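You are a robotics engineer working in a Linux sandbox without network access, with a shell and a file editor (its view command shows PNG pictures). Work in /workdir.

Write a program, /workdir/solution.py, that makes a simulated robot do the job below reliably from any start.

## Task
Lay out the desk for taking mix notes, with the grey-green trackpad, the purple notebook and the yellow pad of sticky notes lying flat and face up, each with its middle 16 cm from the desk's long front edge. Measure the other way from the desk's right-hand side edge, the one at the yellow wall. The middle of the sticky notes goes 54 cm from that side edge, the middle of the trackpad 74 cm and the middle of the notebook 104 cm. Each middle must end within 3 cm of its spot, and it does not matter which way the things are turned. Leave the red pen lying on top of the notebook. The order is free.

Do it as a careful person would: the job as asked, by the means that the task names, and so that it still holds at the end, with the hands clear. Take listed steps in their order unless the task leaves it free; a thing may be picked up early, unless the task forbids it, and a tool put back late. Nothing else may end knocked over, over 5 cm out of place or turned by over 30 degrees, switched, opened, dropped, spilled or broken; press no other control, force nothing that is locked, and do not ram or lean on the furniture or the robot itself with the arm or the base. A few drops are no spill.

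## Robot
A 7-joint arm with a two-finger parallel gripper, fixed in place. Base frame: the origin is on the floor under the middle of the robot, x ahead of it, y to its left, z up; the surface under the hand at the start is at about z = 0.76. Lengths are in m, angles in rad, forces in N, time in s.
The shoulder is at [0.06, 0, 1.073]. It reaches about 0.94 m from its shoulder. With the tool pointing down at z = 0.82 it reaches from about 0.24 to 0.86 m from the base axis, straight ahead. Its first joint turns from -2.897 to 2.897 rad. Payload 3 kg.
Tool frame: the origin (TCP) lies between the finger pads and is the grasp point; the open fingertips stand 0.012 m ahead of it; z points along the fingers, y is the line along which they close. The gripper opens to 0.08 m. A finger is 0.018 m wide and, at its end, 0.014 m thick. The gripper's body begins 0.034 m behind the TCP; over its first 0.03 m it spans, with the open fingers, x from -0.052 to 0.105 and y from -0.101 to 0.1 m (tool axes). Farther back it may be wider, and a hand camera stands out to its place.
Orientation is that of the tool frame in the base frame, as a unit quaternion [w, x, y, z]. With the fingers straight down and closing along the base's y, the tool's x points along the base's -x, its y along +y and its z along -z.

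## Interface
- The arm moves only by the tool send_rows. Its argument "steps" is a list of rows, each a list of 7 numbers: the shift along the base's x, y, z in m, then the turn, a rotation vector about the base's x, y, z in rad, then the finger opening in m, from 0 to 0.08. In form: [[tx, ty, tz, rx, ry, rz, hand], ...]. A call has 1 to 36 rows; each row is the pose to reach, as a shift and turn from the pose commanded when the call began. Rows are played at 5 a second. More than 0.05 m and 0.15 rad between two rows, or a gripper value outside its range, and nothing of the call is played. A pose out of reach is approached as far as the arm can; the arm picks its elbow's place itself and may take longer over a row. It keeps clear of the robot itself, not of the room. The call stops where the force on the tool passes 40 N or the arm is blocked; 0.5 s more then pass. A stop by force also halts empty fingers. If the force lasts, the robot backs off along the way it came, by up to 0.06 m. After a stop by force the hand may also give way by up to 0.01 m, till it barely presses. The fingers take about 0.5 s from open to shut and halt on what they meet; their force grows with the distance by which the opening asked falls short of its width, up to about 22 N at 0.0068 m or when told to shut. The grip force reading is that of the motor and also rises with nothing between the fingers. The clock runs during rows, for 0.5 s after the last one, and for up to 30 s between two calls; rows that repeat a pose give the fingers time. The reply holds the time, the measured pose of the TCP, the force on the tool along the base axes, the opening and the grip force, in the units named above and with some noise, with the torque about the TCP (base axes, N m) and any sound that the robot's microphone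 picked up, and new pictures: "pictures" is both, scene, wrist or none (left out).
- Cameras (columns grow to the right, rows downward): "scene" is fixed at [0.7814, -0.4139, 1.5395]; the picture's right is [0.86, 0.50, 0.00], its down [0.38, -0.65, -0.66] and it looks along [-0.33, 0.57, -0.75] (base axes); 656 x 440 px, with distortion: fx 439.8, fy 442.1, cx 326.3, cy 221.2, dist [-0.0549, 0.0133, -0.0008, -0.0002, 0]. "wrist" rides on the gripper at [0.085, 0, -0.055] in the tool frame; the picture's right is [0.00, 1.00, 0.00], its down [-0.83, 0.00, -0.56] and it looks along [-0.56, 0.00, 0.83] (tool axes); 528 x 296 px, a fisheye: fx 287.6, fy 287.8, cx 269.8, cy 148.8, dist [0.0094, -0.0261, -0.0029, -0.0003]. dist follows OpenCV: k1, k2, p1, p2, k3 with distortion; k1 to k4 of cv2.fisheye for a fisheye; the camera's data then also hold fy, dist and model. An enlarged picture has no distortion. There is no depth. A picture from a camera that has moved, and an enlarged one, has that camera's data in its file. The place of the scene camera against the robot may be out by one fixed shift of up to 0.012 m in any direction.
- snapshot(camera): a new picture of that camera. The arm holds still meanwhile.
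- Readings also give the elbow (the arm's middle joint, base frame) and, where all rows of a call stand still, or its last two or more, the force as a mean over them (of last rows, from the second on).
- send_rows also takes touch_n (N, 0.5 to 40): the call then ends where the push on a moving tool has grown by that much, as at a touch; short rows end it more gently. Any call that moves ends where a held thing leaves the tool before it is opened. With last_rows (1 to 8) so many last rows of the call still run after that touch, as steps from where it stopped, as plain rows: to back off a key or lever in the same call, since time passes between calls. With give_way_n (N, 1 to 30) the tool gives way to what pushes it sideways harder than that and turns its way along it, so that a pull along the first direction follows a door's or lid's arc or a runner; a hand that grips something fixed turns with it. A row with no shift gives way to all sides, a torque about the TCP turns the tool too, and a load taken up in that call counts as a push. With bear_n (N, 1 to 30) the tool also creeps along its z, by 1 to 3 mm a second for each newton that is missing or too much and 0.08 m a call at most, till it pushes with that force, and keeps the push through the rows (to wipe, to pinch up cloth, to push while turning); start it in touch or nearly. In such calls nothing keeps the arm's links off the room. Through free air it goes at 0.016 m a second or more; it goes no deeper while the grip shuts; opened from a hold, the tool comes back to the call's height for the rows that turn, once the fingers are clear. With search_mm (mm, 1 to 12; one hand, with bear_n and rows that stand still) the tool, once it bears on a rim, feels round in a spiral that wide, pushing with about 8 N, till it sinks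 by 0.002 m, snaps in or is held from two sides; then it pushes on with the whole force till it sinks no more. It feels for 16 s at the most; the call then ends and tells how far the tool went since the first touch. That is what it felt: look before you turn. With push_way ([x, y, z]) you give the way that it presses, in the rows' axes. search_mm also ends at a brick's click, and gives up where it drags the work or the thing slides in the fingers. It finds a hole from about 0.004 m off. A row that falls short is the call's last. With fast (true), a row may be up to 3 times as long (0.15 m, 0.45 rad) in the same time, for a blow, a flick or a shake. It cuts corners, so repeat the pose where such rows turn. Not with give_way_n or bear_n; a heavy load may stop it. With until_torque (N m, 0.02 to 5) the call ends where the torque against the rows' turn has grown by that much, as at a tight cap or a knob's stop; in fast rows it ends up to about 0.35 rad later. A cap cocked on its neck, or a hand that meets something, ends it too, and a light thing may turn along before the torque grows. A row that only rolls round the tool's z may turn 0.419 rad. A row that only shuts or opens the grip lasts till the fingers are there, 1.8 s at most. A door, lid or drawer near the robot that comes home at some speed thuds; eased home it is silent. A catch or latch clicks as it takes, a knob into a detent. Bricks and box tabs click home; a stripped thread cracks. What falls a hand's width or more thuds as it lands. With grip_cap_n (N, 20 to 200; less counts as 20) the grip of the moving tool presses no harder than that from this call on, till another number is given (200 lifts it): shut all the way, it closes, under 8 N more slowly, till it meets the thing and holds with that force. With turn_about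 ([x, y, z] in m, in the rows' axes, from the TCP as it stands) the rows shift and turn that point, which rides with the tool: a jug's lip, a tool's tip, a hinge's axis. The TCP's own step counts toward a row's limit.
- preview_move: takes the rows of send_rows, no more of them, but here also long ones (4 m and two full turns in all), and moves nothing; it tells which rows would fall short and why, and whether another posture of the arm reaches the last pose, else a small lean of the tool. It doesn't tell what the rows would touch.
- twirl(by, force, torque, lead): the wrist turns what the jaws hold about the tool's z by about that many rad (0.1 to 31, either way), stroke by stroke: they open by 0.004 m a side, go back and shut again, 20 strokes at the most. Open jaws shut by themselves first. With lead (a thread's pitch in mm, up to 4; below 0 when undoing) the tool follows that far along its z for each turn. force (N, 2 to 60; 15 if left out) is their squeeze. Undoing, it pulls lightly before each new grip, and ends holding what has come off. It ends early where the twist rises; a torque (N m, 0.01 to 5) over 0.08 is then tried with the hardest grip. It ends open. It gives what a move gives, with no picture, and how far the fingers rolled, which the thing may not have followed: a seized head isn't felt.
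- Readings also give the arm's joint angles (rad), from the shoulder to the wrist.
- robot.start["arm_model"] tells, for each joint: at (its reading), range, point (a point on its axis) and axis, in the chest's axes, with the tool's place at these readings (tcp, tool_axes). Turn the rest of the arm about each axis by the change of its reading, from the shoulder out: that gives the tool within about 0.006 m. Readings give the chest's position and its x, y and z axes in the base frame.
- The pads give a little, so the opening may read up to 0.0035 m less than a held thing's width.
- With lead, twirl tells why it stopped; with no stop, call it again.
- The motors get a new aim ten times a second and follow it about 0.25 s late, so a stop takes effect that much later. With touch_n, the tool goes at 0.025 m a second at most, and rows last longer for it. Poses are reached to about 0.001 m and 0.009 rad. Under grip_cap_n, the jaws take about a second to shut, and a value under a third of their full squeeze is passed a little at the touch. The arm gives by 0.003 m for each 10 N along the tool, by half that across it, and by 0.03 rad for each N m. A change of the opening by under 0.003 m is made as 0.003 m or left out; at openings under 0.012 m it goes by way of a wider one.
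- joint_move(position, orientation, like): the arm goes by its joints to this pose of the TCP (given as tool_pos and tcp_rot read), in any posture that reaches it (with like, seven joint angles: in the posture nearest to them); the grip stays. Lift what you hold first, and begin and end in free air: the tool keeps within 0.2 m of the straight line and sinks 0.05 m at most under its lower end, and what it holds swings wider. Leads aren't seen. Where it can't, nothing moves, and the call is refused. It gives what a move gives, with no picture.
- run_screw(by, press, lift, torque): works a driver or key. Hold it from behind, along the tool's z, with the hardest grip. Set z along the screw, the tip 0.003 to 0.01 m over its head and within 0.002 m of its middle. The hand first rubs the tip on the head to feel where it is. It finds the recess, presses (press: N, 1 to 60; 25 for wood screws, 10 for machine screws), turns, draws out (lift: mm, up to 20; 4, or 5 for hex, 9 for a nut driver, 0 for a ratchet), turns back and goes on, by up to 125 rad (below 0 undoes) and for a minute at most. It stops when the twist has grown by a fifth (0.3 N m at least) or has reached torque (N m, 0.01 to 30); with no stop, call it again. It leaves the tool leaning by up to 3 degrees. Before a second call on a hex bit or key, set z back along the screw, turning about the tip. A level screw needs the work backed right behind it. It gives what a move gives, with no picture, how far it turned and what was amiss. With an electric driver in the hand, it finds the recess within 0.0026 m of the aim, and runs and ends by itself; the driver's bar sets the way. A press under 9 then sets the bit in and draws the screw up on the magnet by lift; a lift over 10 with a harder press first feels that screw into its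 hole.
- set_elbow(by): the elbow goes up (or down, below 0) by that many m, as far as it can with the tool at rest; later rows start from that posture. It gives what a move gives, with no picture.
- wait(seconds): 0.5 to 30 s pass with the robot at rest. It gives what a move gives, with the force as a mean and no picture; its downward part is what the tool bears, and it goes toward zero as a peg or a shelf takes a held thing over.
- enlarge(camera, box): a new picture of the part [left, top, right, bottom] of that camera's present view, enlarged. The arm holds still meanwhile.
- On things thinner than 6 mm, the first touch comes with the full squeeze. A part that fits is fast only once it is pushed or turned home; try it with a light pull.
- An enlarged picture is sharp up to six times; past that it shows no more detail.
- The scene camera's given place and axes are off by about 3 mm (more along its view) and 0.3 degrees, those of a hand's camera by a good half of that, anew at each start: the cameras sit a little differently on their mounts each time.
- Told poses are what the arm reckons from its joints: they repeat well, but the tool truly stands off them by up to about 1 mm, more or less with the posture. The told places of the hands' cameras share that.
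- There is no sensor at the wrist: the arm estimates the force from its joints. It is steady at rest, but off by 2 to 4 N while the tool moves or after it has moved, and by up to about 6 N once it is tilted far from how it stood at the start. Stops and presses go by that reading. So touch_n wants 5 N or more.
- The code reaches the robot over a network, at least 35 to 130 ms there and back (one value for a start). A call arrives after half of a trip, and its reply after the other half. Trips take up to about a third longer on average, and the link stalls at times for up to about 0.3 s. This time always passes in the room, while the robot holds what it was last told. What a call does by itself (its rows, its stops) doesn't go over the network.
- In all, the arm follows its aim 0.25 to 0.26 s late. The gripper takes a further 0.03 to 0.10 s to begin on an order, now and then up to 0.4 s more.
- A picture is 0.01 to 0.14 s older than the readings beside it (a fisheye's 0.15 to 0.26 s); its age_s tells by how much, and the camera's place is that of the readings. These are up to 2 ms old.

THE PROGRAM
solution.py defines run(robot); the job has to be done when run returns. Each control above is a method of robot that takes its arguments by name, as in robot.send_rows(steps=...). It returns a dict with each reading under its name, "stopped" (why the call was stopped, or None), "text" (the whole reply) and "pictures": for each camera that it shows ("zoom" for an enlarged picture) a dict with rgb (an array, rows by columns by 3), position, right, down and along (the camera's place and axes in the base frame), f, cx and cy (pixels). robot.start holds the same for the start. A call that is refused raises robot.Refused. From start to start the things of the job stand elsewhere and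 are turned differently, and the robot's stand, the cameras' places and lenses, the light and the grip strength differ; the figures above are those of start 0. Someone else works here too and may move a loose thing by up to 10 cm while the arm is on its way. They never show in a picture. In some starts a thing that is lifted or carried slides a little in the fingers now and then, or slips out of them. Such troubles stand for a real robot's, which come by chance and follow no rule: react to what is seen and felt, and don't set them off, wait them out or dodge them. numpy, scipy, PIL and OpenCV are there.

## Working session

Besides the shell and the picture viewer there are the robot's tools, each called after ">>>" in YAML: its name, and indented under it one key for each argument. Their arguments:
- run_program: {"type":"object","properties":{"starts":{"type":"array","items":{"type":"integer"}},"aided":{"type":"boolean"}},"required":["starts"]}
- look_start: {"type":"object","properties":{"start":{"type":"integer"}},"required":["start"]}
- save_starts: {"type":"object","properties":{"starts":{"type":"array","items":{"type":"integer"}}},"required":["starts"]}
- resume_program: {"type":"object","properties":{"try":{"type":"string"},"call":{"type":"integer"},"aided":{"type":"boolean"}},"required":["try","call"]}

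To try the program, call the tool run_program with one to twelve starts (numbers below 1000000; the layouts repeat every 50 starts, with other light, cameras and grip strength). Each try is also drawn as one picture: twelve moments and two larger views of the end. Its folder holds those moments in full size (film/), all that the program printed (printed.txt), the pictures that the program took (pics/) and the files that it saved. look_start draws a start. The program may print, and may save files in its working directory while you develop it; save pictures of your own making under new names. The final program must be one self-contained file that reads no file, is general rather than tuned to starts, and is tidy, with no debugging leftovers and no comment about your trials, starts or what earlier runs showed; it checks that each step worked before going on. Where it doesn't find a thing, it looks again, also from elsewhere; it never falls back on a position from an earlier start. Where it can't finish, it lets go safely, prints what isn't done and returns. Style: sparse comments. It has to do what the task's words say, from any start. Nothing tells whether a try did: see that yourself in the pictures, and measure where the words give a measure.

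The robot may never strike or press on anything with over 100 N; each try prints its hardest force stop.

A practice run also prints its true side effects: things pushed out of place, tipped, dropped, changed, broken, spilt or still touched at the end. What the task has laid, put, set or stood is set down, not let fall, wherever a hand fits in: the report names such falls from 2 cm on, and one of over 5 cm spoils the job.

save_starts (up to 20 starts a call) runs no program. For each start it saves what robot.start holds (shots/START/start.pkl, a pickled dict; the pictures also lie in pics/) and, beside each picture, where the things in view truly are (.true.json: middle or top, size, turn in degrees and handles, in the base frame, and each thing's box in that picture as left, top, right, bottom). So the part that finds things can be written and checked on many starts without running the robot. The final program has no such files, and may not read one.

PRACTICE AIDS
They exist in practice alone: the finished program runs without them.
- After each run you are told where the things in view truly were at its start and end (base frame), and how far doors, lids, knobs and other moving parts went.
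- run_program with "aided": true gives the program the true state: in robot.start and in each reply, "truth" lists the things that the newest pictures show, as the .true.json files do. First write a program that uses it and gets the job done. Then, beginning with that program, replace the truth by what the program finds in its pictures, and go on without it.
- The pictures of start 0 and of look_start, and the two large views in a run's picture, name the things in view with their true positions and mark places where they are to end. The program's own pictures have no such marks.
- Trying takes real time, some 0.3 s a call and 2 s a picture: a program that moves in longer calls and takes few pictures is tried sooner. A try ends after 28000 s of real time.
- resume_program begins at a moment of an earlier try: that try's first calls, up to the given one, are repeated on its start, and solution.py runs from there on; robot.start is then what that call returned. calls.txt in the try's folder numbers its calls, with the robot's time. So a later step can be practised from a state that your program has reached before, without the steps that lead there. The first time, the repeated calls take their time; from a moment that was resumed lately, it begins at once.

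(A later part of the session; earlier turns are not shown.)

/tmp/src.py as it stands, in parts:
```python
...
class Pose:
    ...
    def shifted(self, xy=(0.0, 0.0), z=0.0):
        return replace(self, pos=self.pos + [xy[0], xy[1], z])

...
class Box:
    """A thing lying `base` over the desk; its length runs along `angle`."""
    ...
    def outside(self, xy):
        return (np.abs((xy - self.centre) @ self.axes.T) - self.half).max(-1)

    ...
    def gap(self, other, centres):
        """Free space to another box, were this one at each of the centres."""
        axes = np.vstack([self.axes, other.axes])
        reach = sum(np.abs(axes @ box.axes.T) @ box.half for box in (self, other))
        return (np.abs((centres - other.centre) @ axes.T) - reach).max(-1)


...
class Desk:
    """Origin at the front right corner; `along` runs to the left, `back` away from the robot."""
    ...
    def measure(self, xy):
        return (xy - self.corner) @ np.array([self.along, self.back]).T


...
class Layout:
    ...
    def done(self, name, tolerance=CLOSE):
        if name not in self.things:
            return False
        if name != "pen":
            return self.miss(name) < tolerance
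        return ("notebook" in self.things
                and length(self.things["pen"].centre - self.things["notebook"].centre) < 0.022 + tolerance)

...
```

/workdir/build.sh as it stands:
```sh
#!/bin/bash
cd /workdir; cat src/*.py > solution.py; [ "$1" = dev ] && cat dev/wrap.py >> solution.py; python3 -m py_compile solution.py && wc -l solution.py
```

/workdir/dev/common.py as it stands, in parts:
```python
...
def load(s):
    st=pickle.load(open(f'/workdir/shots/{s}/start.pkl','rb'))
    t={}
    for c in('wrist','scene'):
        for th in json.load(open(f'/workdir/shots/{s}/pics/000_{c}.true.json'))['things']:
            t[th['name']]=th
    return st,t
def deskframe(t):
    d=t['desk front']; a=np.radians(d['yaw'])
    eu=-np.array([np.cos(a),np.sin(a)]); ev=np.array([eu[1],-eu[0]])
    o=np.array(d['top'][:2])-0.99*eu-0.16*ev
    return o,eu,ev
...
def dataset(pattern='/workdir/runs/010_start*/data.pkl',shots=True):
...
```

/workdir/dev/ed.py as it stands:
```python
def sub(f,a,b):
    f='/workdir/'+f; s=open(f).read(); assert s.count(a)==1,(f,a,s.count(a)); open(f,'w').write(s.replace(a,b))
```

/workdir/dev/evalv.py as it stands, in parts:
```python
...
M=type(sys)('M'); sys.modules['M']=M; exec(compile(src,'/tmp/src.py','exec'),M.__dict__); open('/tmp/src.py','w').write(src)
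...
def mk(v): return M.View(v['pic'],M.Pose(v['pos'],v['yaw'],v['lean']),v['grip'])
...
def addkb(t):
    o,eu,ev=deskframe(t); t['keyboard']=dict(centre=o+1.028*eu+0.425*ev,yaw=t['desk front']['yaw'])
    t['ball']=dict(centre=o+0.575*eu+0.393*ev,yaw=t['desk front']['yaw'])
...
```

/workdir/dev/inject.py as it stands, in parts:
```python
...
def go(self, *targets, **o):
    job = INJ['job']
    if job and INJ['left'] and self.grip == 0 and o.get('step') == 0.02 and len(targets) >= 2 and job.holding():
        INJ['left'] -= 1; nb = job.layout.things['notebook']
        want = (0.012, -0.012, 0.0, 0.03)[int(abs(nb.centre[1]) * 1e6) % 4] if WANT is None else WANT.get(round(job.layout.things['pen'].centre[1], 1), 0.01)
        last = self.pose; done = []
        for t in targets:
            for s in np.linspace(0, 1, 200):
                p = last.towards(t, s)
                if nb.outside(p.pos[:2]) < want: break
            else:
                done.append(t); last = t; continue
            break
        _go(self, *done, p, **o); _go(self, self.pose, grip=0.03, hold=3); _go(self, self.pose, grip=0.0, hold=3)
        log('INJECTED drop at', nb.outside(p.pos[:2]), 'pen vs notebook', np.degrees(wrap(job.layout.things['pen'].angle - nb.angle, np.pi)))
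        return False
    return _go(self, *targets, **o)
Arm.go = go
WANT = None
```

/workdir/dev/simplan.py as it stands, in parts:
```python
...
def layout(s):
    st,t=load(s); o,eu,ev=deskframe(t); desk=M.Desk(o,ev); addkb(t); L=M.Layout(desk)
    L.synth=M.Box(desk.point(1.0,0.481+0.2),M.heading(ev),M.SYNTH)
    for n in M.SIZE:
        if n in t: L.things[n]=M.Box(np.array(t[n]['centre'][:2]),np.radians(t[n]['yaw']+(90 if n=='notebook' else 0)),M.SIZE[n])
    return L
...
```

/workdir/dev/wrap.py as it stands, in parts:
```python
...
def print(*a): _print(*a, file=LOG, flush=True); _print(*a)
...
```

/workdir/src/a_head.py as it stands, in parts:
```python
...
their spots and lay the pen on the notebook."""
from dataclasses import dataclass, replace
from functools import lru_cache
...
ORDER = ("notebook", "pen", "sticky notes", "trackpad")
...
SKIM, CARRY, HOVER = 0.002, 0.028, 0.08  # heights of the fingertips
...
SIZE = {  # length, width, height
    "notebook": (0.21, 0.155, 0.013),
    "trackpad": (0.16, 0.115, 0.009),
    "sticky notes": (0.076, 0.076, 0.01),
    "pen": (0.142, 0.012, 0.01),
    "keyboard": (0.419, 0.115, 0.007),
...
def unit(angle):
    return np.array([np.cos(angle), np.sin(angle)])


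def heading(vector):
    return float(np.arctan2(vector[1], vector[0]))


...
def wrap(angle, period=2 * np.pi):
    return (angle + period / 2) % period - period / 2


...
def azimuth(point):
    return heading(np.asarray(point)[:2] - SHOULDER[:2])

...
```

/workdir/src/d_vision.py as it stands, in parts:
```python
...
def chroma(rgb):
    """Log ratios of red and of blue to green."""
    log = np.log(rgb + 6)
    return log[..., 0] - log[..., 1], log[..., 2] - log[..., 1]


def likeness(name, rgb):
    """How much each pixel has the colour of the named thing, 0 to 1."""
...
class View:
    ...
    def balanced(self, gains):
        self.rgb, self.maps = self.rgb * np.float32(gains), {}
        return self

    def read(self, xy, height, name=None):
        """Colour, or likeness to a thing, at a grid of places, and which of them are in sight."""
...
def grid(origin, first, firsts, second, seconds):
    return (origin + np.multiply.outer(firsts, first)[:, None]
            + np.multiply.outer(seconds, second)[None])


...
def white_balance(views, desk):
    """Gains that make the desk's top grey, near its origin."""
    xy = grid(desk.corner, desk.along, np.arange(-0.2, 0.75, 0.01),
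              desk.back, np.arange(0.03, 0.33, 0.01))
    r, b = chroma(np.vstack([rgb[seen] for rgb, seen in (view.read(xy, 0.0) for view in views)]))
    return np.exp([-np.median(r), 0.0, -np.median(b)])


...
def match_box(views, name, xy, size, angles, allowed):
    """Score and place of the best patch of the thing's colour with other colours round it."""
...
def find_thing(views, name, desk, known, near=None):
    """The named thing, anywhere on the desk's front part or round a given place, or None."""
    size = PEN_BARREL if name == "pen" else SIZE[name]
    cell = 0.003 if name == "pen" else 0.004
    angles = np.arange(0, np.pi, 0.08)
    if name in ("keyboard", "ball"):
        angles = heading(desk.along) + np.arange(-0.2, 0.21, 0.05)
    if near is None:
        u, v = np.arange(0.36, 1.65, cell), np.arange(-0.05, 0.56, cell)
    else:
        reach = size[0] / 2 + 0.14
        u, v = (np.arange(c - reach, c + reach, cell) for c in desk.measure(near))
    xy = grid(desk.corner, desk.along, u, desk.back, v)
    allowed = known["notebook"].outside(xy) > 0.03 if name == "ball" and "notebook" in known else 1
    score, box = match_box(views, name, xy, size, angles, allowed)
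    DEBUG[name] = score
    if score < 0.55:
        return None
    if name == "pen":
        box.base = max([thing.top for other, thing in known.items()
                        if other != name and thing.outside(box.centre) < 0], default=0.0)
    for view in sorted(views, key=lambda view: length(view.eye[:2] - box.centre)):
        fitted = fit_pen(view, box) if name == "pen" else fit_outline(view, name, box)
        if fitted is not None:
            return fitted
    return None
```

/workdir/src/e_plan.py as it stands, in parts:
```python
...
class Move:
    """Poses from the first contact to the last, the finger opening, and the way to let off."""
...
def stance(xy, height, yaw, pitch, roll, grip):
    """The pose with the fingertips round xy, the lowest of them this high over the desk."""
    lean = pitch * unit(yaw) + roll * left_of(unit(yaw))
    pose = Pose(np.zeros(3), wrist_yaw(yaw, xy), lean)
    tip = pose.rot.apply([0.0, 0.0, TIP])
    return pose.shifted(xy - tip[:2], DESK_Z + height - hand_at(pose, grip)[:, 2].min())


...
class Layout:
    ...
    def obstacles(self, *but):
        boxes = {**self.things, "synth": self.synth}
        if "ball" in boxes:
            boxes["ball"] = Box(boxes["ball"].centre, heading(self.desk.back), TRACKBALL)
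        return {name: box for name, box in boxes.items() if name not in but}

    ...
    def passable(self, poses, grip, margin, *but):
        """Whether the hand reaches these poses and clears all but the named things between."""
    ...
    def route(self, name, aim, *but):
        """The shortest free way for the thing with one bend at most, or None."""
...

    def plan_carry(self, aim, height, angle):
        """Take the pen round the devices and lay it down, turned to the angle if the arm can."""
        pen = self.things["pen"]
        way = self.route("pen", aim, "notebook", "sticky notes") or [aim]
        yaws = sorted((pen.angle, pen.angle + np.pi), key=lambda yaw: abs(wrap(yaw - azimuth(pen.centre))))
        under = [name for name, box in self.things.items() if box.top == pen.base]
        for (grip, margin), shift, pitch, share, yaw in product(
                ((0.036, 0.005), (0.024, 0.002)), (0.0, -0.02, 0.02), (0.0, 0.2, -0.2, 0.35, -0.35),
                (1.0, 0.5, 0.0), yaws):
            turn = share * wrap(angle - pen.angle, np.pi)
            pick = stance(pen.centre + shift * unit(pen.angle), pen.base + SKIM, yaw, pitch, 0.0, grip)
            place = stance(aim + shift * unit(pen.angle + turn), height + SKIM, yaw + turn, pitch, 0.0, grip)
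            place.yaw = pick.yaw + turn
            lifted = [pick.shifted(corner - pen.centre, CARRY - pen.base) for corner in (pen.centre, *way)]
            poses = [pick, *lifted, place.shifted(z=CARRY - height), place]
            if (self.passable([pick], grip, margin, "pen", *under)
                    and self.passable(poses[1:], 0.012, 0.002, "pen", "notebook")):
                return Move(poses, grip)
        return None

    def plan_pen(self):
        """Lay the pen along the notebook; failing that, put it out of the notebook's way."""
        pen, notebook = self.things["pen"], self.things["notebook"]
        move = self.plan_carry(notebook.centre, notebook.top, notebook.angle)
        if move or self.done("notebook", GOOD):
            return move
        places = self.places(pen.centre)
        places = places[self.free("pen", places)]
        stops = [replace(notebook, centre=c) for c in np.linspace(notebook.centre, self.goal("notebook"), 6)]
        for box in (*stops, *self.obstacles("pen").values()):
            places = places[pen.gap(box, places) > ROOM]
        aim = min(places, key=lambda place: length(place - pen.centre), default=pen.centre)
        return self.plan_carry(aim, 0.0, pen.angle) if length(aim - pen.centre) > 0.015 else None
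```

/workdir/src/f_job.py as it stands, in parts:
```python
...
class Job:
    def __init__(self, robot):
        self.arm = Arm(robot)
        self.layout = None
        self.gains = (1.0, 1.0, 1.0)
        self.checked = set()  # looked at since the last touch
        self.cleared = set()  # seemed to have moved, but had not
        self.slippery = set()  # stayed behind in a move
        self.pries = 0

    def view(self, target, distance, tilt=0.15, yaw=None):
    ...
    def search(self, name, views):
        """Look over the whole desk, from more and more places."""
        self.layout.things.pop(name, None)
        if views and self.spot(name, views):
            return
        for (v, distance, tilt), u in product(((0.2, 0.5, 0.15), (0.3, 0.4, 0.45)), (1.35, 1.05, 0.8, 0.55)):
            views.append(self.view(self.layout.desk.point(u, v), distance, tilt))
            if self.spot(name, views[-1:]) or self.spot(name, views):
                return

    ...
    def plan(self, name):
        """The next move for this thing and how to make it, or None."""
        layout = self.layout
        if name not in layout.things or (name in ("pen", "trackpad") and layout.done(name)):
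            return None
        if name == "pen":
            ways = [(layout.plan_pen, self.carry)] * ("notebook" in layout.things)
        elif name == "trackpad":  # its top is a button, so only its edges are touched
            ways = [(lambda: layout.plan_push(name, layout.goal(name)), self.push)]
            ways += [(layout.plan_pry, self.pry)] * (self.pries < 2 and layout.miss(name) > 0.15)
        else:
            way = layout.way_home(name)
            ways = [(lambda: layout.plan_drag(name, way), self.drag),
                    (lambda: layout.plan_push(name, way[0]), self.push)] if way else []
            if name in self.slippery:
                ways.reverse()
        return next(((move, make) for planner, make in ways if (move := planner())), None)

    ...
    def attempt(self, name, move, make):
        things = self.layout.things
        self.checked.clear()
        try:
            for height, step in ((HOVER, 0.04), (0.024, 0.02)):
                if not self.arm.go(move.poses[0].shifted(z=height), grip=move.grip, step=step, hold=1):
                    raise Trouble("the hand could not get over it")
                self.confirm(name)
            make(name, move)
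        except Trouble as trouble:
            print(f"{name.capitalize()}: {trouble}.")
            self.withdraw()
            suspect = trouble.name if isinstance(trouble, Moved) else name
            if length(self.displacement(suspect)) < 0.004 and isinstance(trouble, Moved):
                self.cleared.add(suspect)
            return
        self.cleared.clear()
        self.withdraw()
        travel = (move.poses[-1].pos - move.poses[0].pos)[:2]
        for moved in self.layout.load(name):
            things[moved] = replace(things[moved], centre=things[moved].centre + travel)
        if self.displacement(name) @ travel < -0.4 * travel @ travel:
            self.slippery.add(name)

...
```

```bash
cd /workdir/dev && python3 - <<'E'
from ed import sub
s=open('/workdir/src/e_plan.py').read()
a=s[s.index('    def plan_carry'):s.index('    def plan_pen')]
sub('src/e_plan.py',a,'''    def pen_holds(self):
        """Places along the pen to take it, and the level that it lies on there."""
        pen = self.things["pen"]
        under = [box for box in self.obstacles("pen", "ball", "synth").values()
                 if pen.gap(box, pen.centre) < -0.01]
        for shift in (0.0, -0.02, 0.02, -0.04, 0.04):
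            point = pen.centre + shift * unit(pen.angle)
            yield shift, max([box.top for box in under if box.outside(point) < 0.012], default=0.0)

    def plan_carry(self, aim, height, angle):
        """Take the pen round the devices and lay it down, turned to the angle if the arm can."""
        pen = self.things["pen"]
        way = [pen.centre, *(self.route("pen", aim, "notebook", "sticky notes") or [aim])]
        yaws = sorted((pen.angle, pen.angle + np.pi),
                      key=lambda yaw: abs(wrap(yaw - azimuth(pen.centre))))
        for (grip, margin), (shift, level), pitch, share, yaw in product(
                ((0.036, 0.005), (0.024, 0.002)), self.pen_holds(), (0.0, 0.2, -0.2, 0.35, -0.35),
                (1.0, 0.5, 0.0), yaws):
            turn = share * wrap(angle - pen.angle, np.pi)
            start, end = pen.centre + shift * unit(pen.angle), aim + shift * unit(pen.angle + turn)
            pick = stance(start, level + SKIM, yaw, pitch, 0.0, grip)
            place = stance(end, height + SKIM, yaw + turn, pitch, 0.0, grip)
            place.yaw = pick.yaw + turn
            lifted = [pick.shifted(corner - pen.centre, CARRY - level) for corner in way]
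            poses = [pick, *lifted, place.shifted(z=CARRY - height), place]
            under = [name for name, box in self.things.items() if box.top == level]
            if (self.passable([pick], grip, margin, "pen", *under)
                    and self.passable(poses[1:], 0.012, 0.002, "pen", "notebook")):
                return Move(poses, grip)
        return None

''')
E
cat simplan.py; grep -n "pen" ../runs/027_start81/log.txt ../runs/027_start77/log.txt
```

```text
from evalv import *
np.set_printoptions(precision=3,suppress=True)
def layout(s):
    st,t=load(s); o,eu,ev=deskframe(t); desk=M.Desk(o,ev); addkb(t); L=M.Layout(desk)
    L.synth=M.Box(desk.point(1.0,0.481+0.2),M.heading(ev),M.SYNTH)
    for n in M.SIZE:
        if n in t: L.things[n]=M.Box(np.array(t[n]['centre'][:2]),np.radians(t[n]['yaw']+(90 if n=='notebook' else 0)),M.SIZE[n])
    return L
def sim(L,verbose=False):
    J=M.Job.__new__(M.Job); J.layout=L; J.pries=0; J.slippery=set(); out=[]; T=L.things; d=L.desk
    for i in range(14):
        t0=time.time()
        name,plan=next(((n,p) for n in M.ORDER if (p:=J.plan(n))),(None,None))
        if plan is None: break
        mv,make=plan; k=make.__name__; P=mv.poses; b=T[name]
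        if k=='drag':
            sh=(P[-1].pos-P[0].pos)[:2]
            if 'pen' in T and b.outside(T['pen'].centre)<0: T['pen'].centre=T['pen'].centre+sh
            x=f' off{M.length(P[0].pos[:2]-b.centre):.2f}' + (' bend' if len(P)>2 else '')
            b.centre=b.centre+sh
        elif k=='carry': b.centre=b.centre+(P[-1].pos-P[0].pos)[:2]; b.angle+=P[-1].yaw-P[0].yaw; b.base=0.013*(T['notebook'].outside(b.centre)<0); x=' bend' if len(P)>5 else ''
        elif k=='push': b.centre=b.centre+(P[-1].pos-P[1].pos)[:2]; x=''
        else:
            J.pries+=1; th=np.radians(21); c=b.centre+0.08*d.along-0.0575*d.back+0.015*d.along
            b.angle-=th; b.centre=c-0.08*M.unit(M.heading(d.along)-th)+0.0575*M.unit(M.heading(d.back)-th); T['keyboard'].centre=T['keyboard'].centre+0.014*d.along; x=''
        out.append(f'{k[:4]} {name[:3]}{d.measure(b.centre).round(2)} g{mv.grip*100:.0f} l{M.length(P[0].lean):.2f}{x}'+(f' y{M.wrap(P[0].yaw-M.heading(d.back)):.1f}' if k in('push','pry') else '')+(f' {time.time()-t0:.0f}s' if time.time()-t0>2 else ''))
    return [n for n in M.ORDER if n in T and not L.done(n,M.GOOD)],out
if __name__=='__main__':
    for s in (map(int,sys.argv[1:]) if len(sys.argv)>1 else range(35)):
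        L=layout(s); miss=[n for n in M.SIZE if n not in L.things]
        left,out=sim(L); print(s,'MISSING %s'%miss if miss else '','LEFT %s'%left if left else '','; '.join(out))
../runs/027_start81/log.txt:4:  spot pen v4 [1.016 0.065] -61 s1.20 err [-0.  0.] -0
../runs/027_start81/log.txt:9:  spot pen v6 [1.017 0.067] -62 s1.24 err [1. 2.] -1
../runs/027_start81/log.txt:10:carry pen t24 [1.017 0.067]-5->[1.154 0.198] g0.036 lean0.00 yaw0.50
../runs/027_start81/log.txt:11:MOVED? pen v8 z0.026 true shift 0.06447681441578527
../runs/027_start81/log.txt:12:Pen: someone may have moved the pen.
../runs/027_start81/log.txt:13:  spot pen v9 [0.957 0.094] -59 s0.84 err [-1.  1.] -0
../runs/027_start81/log.txt:14:  spot pen v10 [0.958 0.095] -58 s0.94 err [0. 2.] 1
../runs/027_start81/log.txt:21:  spot pen v16 [0.958 0.095] -58 s0.97 err [0. 2.] 1
../runs/027_start81/log.txt:22:carry pen t54 [0.958 0.095]-5->[1.097 0.158] g0.036 lean0.00 yaw0.57
../runs/027_start81/log.txt:24:INJECTED drop at -0.012432508429527811 pen vs notebook 32.345027903431905
../runs/027_start81/log.txt:26:  spot pen v20 [1.031 0.129] -57 s0.67 err [-1.  3.] 1
../runs/027_start81/log.txt:33:  spot pen v26 [0.971 0.131] -56 s0.73 err [-1.  3.] 2
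../runs/027_start81/log.txt:34:carry pen t96 [0.971 0.131]-5->[1.038 0.16 ] g0.036 lean0.00 yaw0.59
../runs/027_start81/log.txt:37:  spot pen v31 [1.036 0.161] -89 s1.17 err [-2.  2.] 1
../runs/027_start81/log.txt:69:  spot pen v55 [1.036 0.161] -89 s1.21 err [-2.  2.] 1
../runs/027_start77/log.txt:4:  spot pen v4 [0.752 0.171] 6 s1.14 err [ 2. -4.] 0
../runs/027_start77/log.txt:9:  spot pen v6 [0.751 0.172] 5 s1.30 err [ 1. -3.] 0
../runs/027_start77/log.txt:15:  spot pen v11 [0.751 0.172] 5 s1.29 err [ 1. -3.] 0
../runs/027_start77/log.txt:21:  spot pen v16 [0.751 0.172] 5 s1.25 err [ 1. -4.] 0
../runs/027_start77/log.txt:22:carry pen t59 [0.751 0.172]-5->[1.038 0.157] g0.036 lean0.00 yaw1.66
../runs/027_start77/log.txt:24:INJECTED drop at -0.012607487026530972 pen vs notebook -84.36310903933924
../runs/027_start77/log.txt:26:  spot pen v20 [0.975 0.17 ] 6 s1.28 err [3. 1.] 1
../runs/027_start77/log.txt:46:  spot pen v37 [0.973 0.171] 6 s1.29 err [1. 1.] 1
../runs/027_start77/log.txt:48:Not in place: pen.
```

```bash
cd /workdir/dev && cat > pz.py <<'E'
from evalv import *
import sys
ims=[]
for a in sys.argv[2:]:
    r,s,i=a.split(','); i=int(i); n=sys.argv[1]
    vs=dataset(f'/workdir/runs/{r}_start{s}/data.pkl',shots=False); v=vs[i]; t=v['truth']
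    o,eu,ev=deskframe(t); desk=M.Desk(o,ev); g=M.white_balance([mk(x) for x in vs[:3]],desk)
    W=mk(v).balanced(g)
    ims.append(np.hstack([W.rgb.clip(0,255).astype('u1'),np.dstack([M.likeness(n,W.rgb)*255]*3).astype('u1')]))
    if n=='pen':
        c=np.array(t[n]['centre']); d=M.unit(np.radians(t[n]['yaw']))
        for k in (-.05,-.035,-.005): 
            rgb=W.read((c[:2]+k*d)[None,None],c[2]-.76+.002)[0][0,0]; print(a,rgb,np.round(M.chroma(rgb),2).tolist())
cv2.imwrite('/workdir/pics/low.png',np.vstack(ims)[...,::-1])
E
python3 pz.py pen 027,81,9 027,81,20 027,81,26; python3 reg.py pen
```

```text
027,81,9 [216.2 124.1 115.4] [0.5400000214576721, -0.07000000029802322]
027,81,9 [234.  163.4 153.8] [0.3499999940395355, -0.05999999865889549]
027,81,9 [232.3 120.3 114. ] [0.6399999856948853, -0.05000000074505806]
027,81,20 [133.  110.2 105.2] [0.18000000715255737, -0.03999999910593033]
027,81,20 [210.5 189.9 181.3] [0.10000000149011612, -0.03999999910593033]
027,81,20 [129.4  56.6  53.9] [0.7699999809265137, -0.03999999910593033]
027,81,26 [173.6 146.7 140.1] [0.1599999964237213, -0.03999999910593033]
027,81,26 [226.1 203.2 194.9] [0.10000000149011612, -0.03999999910593033]
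027,81,26 [130.3  57.6  54.6] [0.7599999904632568, -0.05000000074505806]
pen survey 54 fail [] low [(22, 0, 1.09), (2, 0, 1.11), (7, 0, 1.12), (60, 0, 1.13), (60, 0, 1.15)] mean [-1.6 -0.4 -0.2] sd [2.9 2.7 0.7] max [8.7 5.9 1.9]
pen look 217 fail [] low [(81, 20, 0.67), (81, 26, 0.73), (81, 9, 0.86), (81, 10, 0.93), (15, 14, 0.97)] mean [-1.   0.2 -0. ] sd [2.1 2.3 0.6] max [6.6 5.5 2.3]
```

View /workdir/pics/low.png

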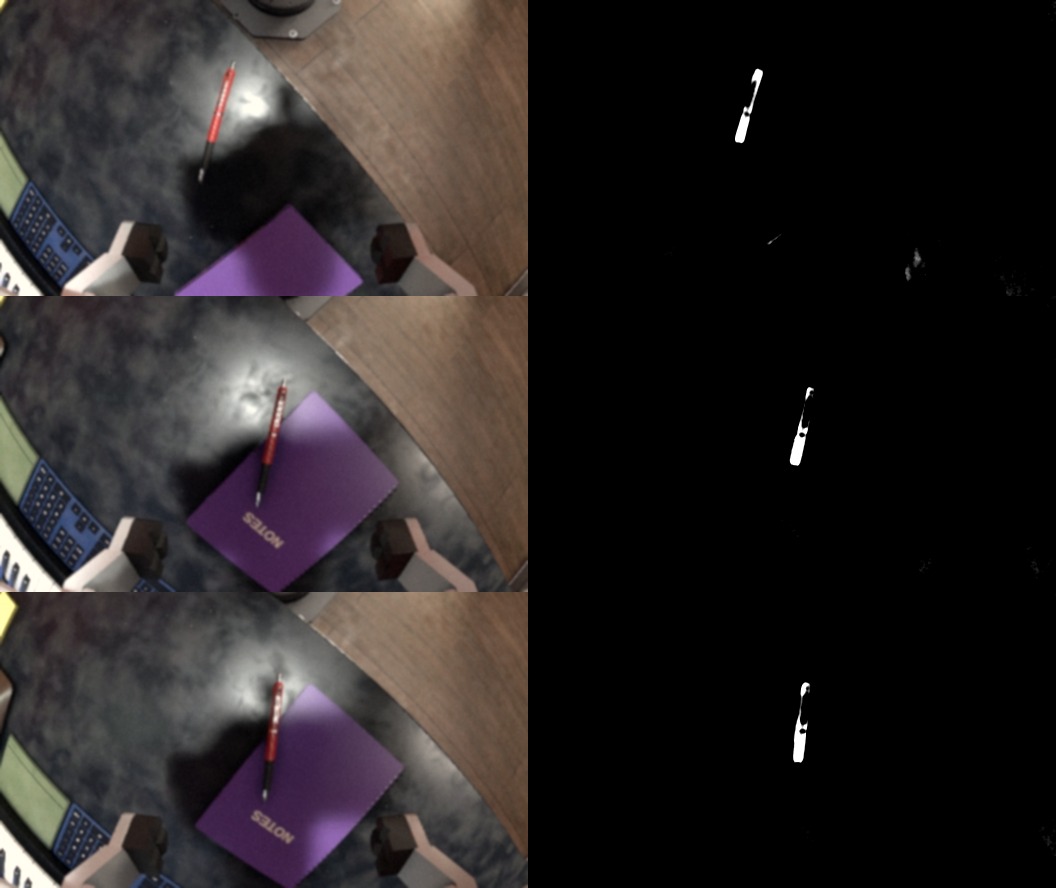

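```bash
cd /workdir/dev && cat > fp.py <<'E'
from evalv import *
from multiprocessing import Pool
fs=sorted(glob.glob('/workdir/runs/01[5-9]_start*/data.pkl')+glob.glob('/workdir/runs/0[2-9]*_start*/data.pkl'))
fs=list({f.split('start')[1].split('/')[0]:f for f in fs}.values())
def one(f):
    vs=dataset(f,shots=False); t=vs[4]['truth']; o,eu,ev=deskframe(t); desk=M.Desk(o,ev); addkb(t)
    g=M.white_balance([mk(v) for v in vs[:3]],desk); V=[mk(v).balanced(g) for v in vs if v['tag']=='survey'][:5]; out=[]
    for n in M.SIZE:
        size=M.PEN_BARREL if n=='pen' else M.SIZE[n]; cell=.004
        xy=M.grid(o,eu,np.arange(.36,1.65,cell),ev,np.arange(-.05,.56,cell))
        A=M.heading(eu)+np.arange(-.2,.21,.05) if n in('keyboard','ball') else np.arange(0,np.pi,.12)
        far=np.linalg.norm(xy-np.array(t[n]['centre'][:2]),axis=-1)>M.SIZE[n][0]*.9
        if n=='ball': far&=M.Box(np.array(t['notebook']['centre'][:2]),np.radians(t['notebook']['yaw']+90),M.SIZE['notebook']).outside(xy)>.03
        if n=='notebook': far&=np.linalg.norm(xy-t['ball']['centre'],axis=-1)>0
        out.append(max(M.match_box(W,n,xy,size,A,far)[0] for W in (V,V[4:],V[1:2])))
    return [vs[0]['s'],*out]
R=np.array(Pool(2).map(one,fs)); np.set_printoptions(precision=2); print(list(M.SIZE)); print(np.sort(R[:,1:],0)[::-1][:6]); print(R[R[:,1:].argmax(0),0])
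E
python3 fp.py
```

```text
['notebook', 'trackpad', 'sticky notes', 'pen', 'keyboard', 'ball']
[[0.19 0.42 0.45 0.45 0.23 0.97]
 [0.17 0.39 0.44 0.38 0.21 0.93]
 [0.13 0.37 0.44 0.32 0.18 0.89]
 [0.12 0.37 0.44 0.28 0.16 0.86]
 [0.12 0.36 0.41 0.26 0.16 0.84]
 [0.11 0.36 0.4  0.26 0.16 0.82]]
[56. 14. 20.  4. 27. 10.]
```

```bash
cd /workdir/dev && cat > fp2.py <<'E'
from evalv import *
np.set_printoptions(precision=3)
fs=sorted(glob.glob('/workdir/runs/01[5-9]_start*/data.pkl')+glob.glob('/workdir/runs/0[2-9]*_start*/data.pkl'))
fs=list({f.split('start')[1].split('/')[0]:f for f in fs}.values())
for f in fs:
    vs=dataset(f,shots=False); t=vs[4]['truth']; o,eu,ev=deskframe(t); desk=M.Desk(o,ev); addkb(t)
    g=M.white_balance([mk(v) for v in vs[:3]],desk); V=[mk(v).balanced(g) for v in vs if v['tag']=='survey'][:5]
    xy=M.grid(o,eu,np.arange(.36,1.65,.004),ev,np.arange(-.05,.56,.004)); A=M.heading(eu)+np.arange(-.2,.21,.05)
    far=np.linalg.norm(xy-np.array(t['ball']['centre'][:2]),axis=-1)>.042
    far&=M.Box(np.array(t['notebook']['centre'][:2]),np.radians(t['notebook']['yaw']+90),M.SIZE['notebook']).outside(xy)>.03
    r=[M.match_box(W,'ball',xy,M.SIZE['ball'],A,far) for W in (V,V[4:],V[1:2])]
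    if max(x[0] for x in r)>.55: print(vs[0]['s'],[(round(s,2),desk.measure(b.centre)) for s,b in r])
E
python3 fp2.py; grep -h "spot ball" ../runs/02[4-7]*/log.txt | cut -c1-60 | sort | awk '{print $4,$5,$6,$7,$8}' | sort | tail -40 | tr '\n' ';'
```

```text
2 [(0.34, array([1.184, 0.278])), (0.07, array([0.4  , 0.466])), (0.57, array([1.184, 0.282]))]
8 [(0.47, array([1.224, 0.358])), (0.76, array([1.224, 0.362])), (0.09, array([0.548, 0.326]))]
10 [(0.93, array([1.172, 0.102])), (0.71, array([1.172, 0.27 ])), (0.97, array([1.172, 0.102]))]
23 [(0.51, array([1.224, 0.31 ])), (0.62, array([1.224, 0.314])), (0.51, array([1.22, 0.31]))]
18 [(0.29, array([1.232, 0.314])), (0.89, array([1.232, 0.33 ])), (0.23, array([0.592, 0.354]))]
20 [(0.5, array([1.232, 0.322])), (0.73, array([1.232, 0.326])), (0.24, array([0.612, 0.37 ]))]
24 [(0.66, array([1.216, 0.15 ])), (0.72, array([1.216, 0.314])), (0.84, array([1.216, 0.15 ]))]
26 [(0.56, array([1.26 , 0.254])), (0.37, array([1.26 , 0.158])), (0.51, array([1.26, 0.25]))]
59 [(0.57, array([1.22 , 0.278])), (0.74, array([1.22 , 0.286])), (0.42, array([1.212, 0.274]))]
60 [(0.67, array([1.172, 0.102])), (0.65, array([1.172, 0.27 ])), (0.82, array([1.172, 0.258]))]
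3 [(0.41, array([1.12 , 0.274])), (0.07, array([0.4 , 0.47])), (0.68, array([1.12 , 0.274]))]
5 [(0.48, array([1.184, 0.218])), (0.56, array([1.184, 0.23 ])), (0.86, array([1.184, 0.218]))]
15 [(0.37, array([1.144, 0.238])), (0.47, array([1.144, 0.25 ])), (0.68, array([1.144, 0.234]))]
16 [(0.37, array([1.116, 0.106])), (0.32, array([1.116, 0.274])), (0.61, array([1.116, 0.258]))]
21 [(0.48, array([1.168, 0.226])), (0.07, array([0.4  , 0.462])), (0.73, array([1.168, 0.226]))]
22 [(0.44, array([1.096, 0.13 ])), (0.42, array([1.096, 0.294])), (0.76, array([1.096, 0.278]))]
25 [(0.45, array([1.18 , 0.294])), (0.64, array([1.18 , 0.306])), (0.76, array([1.18 , 0.294]))]
28 [(0.25, array([1.076, 0.298])), (0.22, array([1.076, 0.31 ])), (0.59, array([1.076, 0.294]))]
29 [(0.59, array([1.168, 0.166])), (0.08, array([0.452, 0.042])), (0.61, array([1.168, 0.274]))]
32 [(0.34, array([1.152, 0.154])), (0.44, array([1.152, 0.17 ])), (0.62, array([1.152, 0.154]))]
33 [(0.42, array([1.06 , 0.242])), (0.43, array([1.06 , 0.254])), (0.76, array([1.06 , 0.242]))]
34 [(0.55, array([1.228, 0.162])), (0.66, array([1.228, 0.314])), (0.93, array([1.228, 0.302]))]
79 [(0.76, array([1.168, 0.118])), (0.08, array([0.448, 0.03 ])), (0.76, array([1.168, 0.118]))]
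[0.564 0.392] 7 s1.05 ;[0.566 0.39 ] -16 s1.15;[0.566 0.39 ] 4 s1.15;[0.566 0.39 ] 6 s1.15;[0.566 0.391] -16 s1.16 ;[0.567 0.391] 5 s1.15 ;[0.568 0.386] -3 s1.06 ;[0.568 0.389] -8 s1.05 ;[0.569 0.391] -7 s1.04 ;[0.57 0.391] 5 s1.06 ;[0.57 0.391] 8 s1.12 ;[0.572 0.39 ] -17 s1.15;[0.572 0.39 ] 7 s1.11;[0.572 0.391] -16 s1.18 ;[0.573 0.39 ] -7 s1.01;[0.573 0.391] 9 s1.11 ;[0.573 0.392] 6 s1.19 ;[0.574 0.388] -2 s1.11 ;[0.574 0.388] -8 s1.06 ;[0.575 0.387] -17 s1.12 ;[0.575 0.389] 6 s1.16 ;[0.575 0.389] 7 s1.16 ;[0.575 0.389] 7 s1.17 ;[0.575 0.389] 8 s1.11 ;[0.575 0.39 ] 7 s1.07;[0.576 0.388] 8 s1.04 ;[0.576 0.39 ] 6 s1.04;[0.578 0.388] -15 s0.91 ;[0.578 0.391] -16 s0.98 ;[0.578 0.392] 7 s1.13 ;[0.58 0.388] 6 s1.03 ;[0.581 0.389] 8 s1.11 ;
```

```bash
cd /workdir/dev && python3 - <<'E'
from ed import sub
sub('src/d_vision.py','''    allowed = known["notebook"].outside(xy) > 0.03 if name == "ball" and "notebook" in known else 1
''','''    allowed = 1
    if name == "ball" and "notebook" in known:  # both are purple
        allowed = known["notebook"].outside(xy) > 0.1
''')
sub('src/d_vision.py','if score < 0.55:','if score < (0.4 if name == "keyboard" else 0.55):')
sub('src/f_job.py','''        self.layout.things.pop(name, None)
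        if views''','''        if name in ORDER:
            self.layout.things.pop(name, None)
        if views''')
sub('src/f_job.py','''        self.pries = 0
''','''        self.failures = Counter()
        self.pries = 0
''')
sub('src/f_job.py','''        if name not in layout.things or (name in ("pen", "trackpad") and layout.done(name)):
            return None
''','''        if name not in layout.things or self.failures[name] >= 8:
            return None
        if name in ("pen", "trackpad") and layout.done(name):
            return None
''')
sub('src/f_job.py','''            print(f"{name.capitalize()}: {trouble}.")
''','''            print(f"{name.capitalize()}: {trouble}.")
            self.failures[name] += 1
''')
sub('src/a_head.py','from dataclasses','from collections import Counter\nfrom dataclasses')
sub('dev/simplan.py','J.pries=0;','J.pries=0; J.failures=collections.Counter();')
sub('dev/inject.py','''want = (0.012, -0.012, 0.0, 0.03)[int(abs(nb.centre[1]) * 1e6) % 4] if WANT is None else WANT.get(round(job.layout.things['pen'].centre[1], 1), 0.01)''','''want = WANT.get(round(self.robot.start['tool_pos'][1], 3), 0.004)''')
sub('dev/inject.py','WANT = None','WANT = {}')
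E
python3 - <<'E'
import sys; sys.path.insert(0,'/workdir/dev')
from common import *
for s in range(35):
    st,t=load(s); o,eu,ev=deskframe(t); print(s,round(st['tool_pos'][1],3),round(t['pen']['yaw']-t['desk front']['yaw']),end='; ')
E
python3 simplan.py | cut -c1-60 | grep -E "LEFT|MISS"
```

```text
0 0.327 221; 1 -0.068 185; 2 0.256 237; 3 0.101 -30; 4 0.156 39; 5 -0.121 259; 6 -0.319 280; 7 0.077 141; 8 0.495 150; 9 0.464 60; 10 0.352 75; 11 -0.099 -77; 12 0.192 98; 13 0.382 -36; 14 0.357 219; 15 0.365 214; 16 -0.166 259; 17 0.137 18; 18 -0.136 287; 19 0.352 200; 20 0.229 2; 21 -0.087 -90; 22 0.273 -68; 23 -0.016 114; 24 0.041 -35; 25 -0.043 79; 26 0.43 185; 27 0.458 185; 28 0.4 53; 29 -0.03 53; 30 0.456 130; 31 -0.022 119; 32 0.135 91; 33 0.125 206; 34 0.384 35; 
```

```bash
cd /workdir && sed -i 's/^WANT = {}/WANT = {0.458: -0.008, 0.352: 0.006, 0.137: 0.004, 0.384: 0.02, 0.135: 0.003}/' dev/inject.py && ./build.sh dev && cat dev/inject.py >> solution.py
```

```text
1131 solution.py
```

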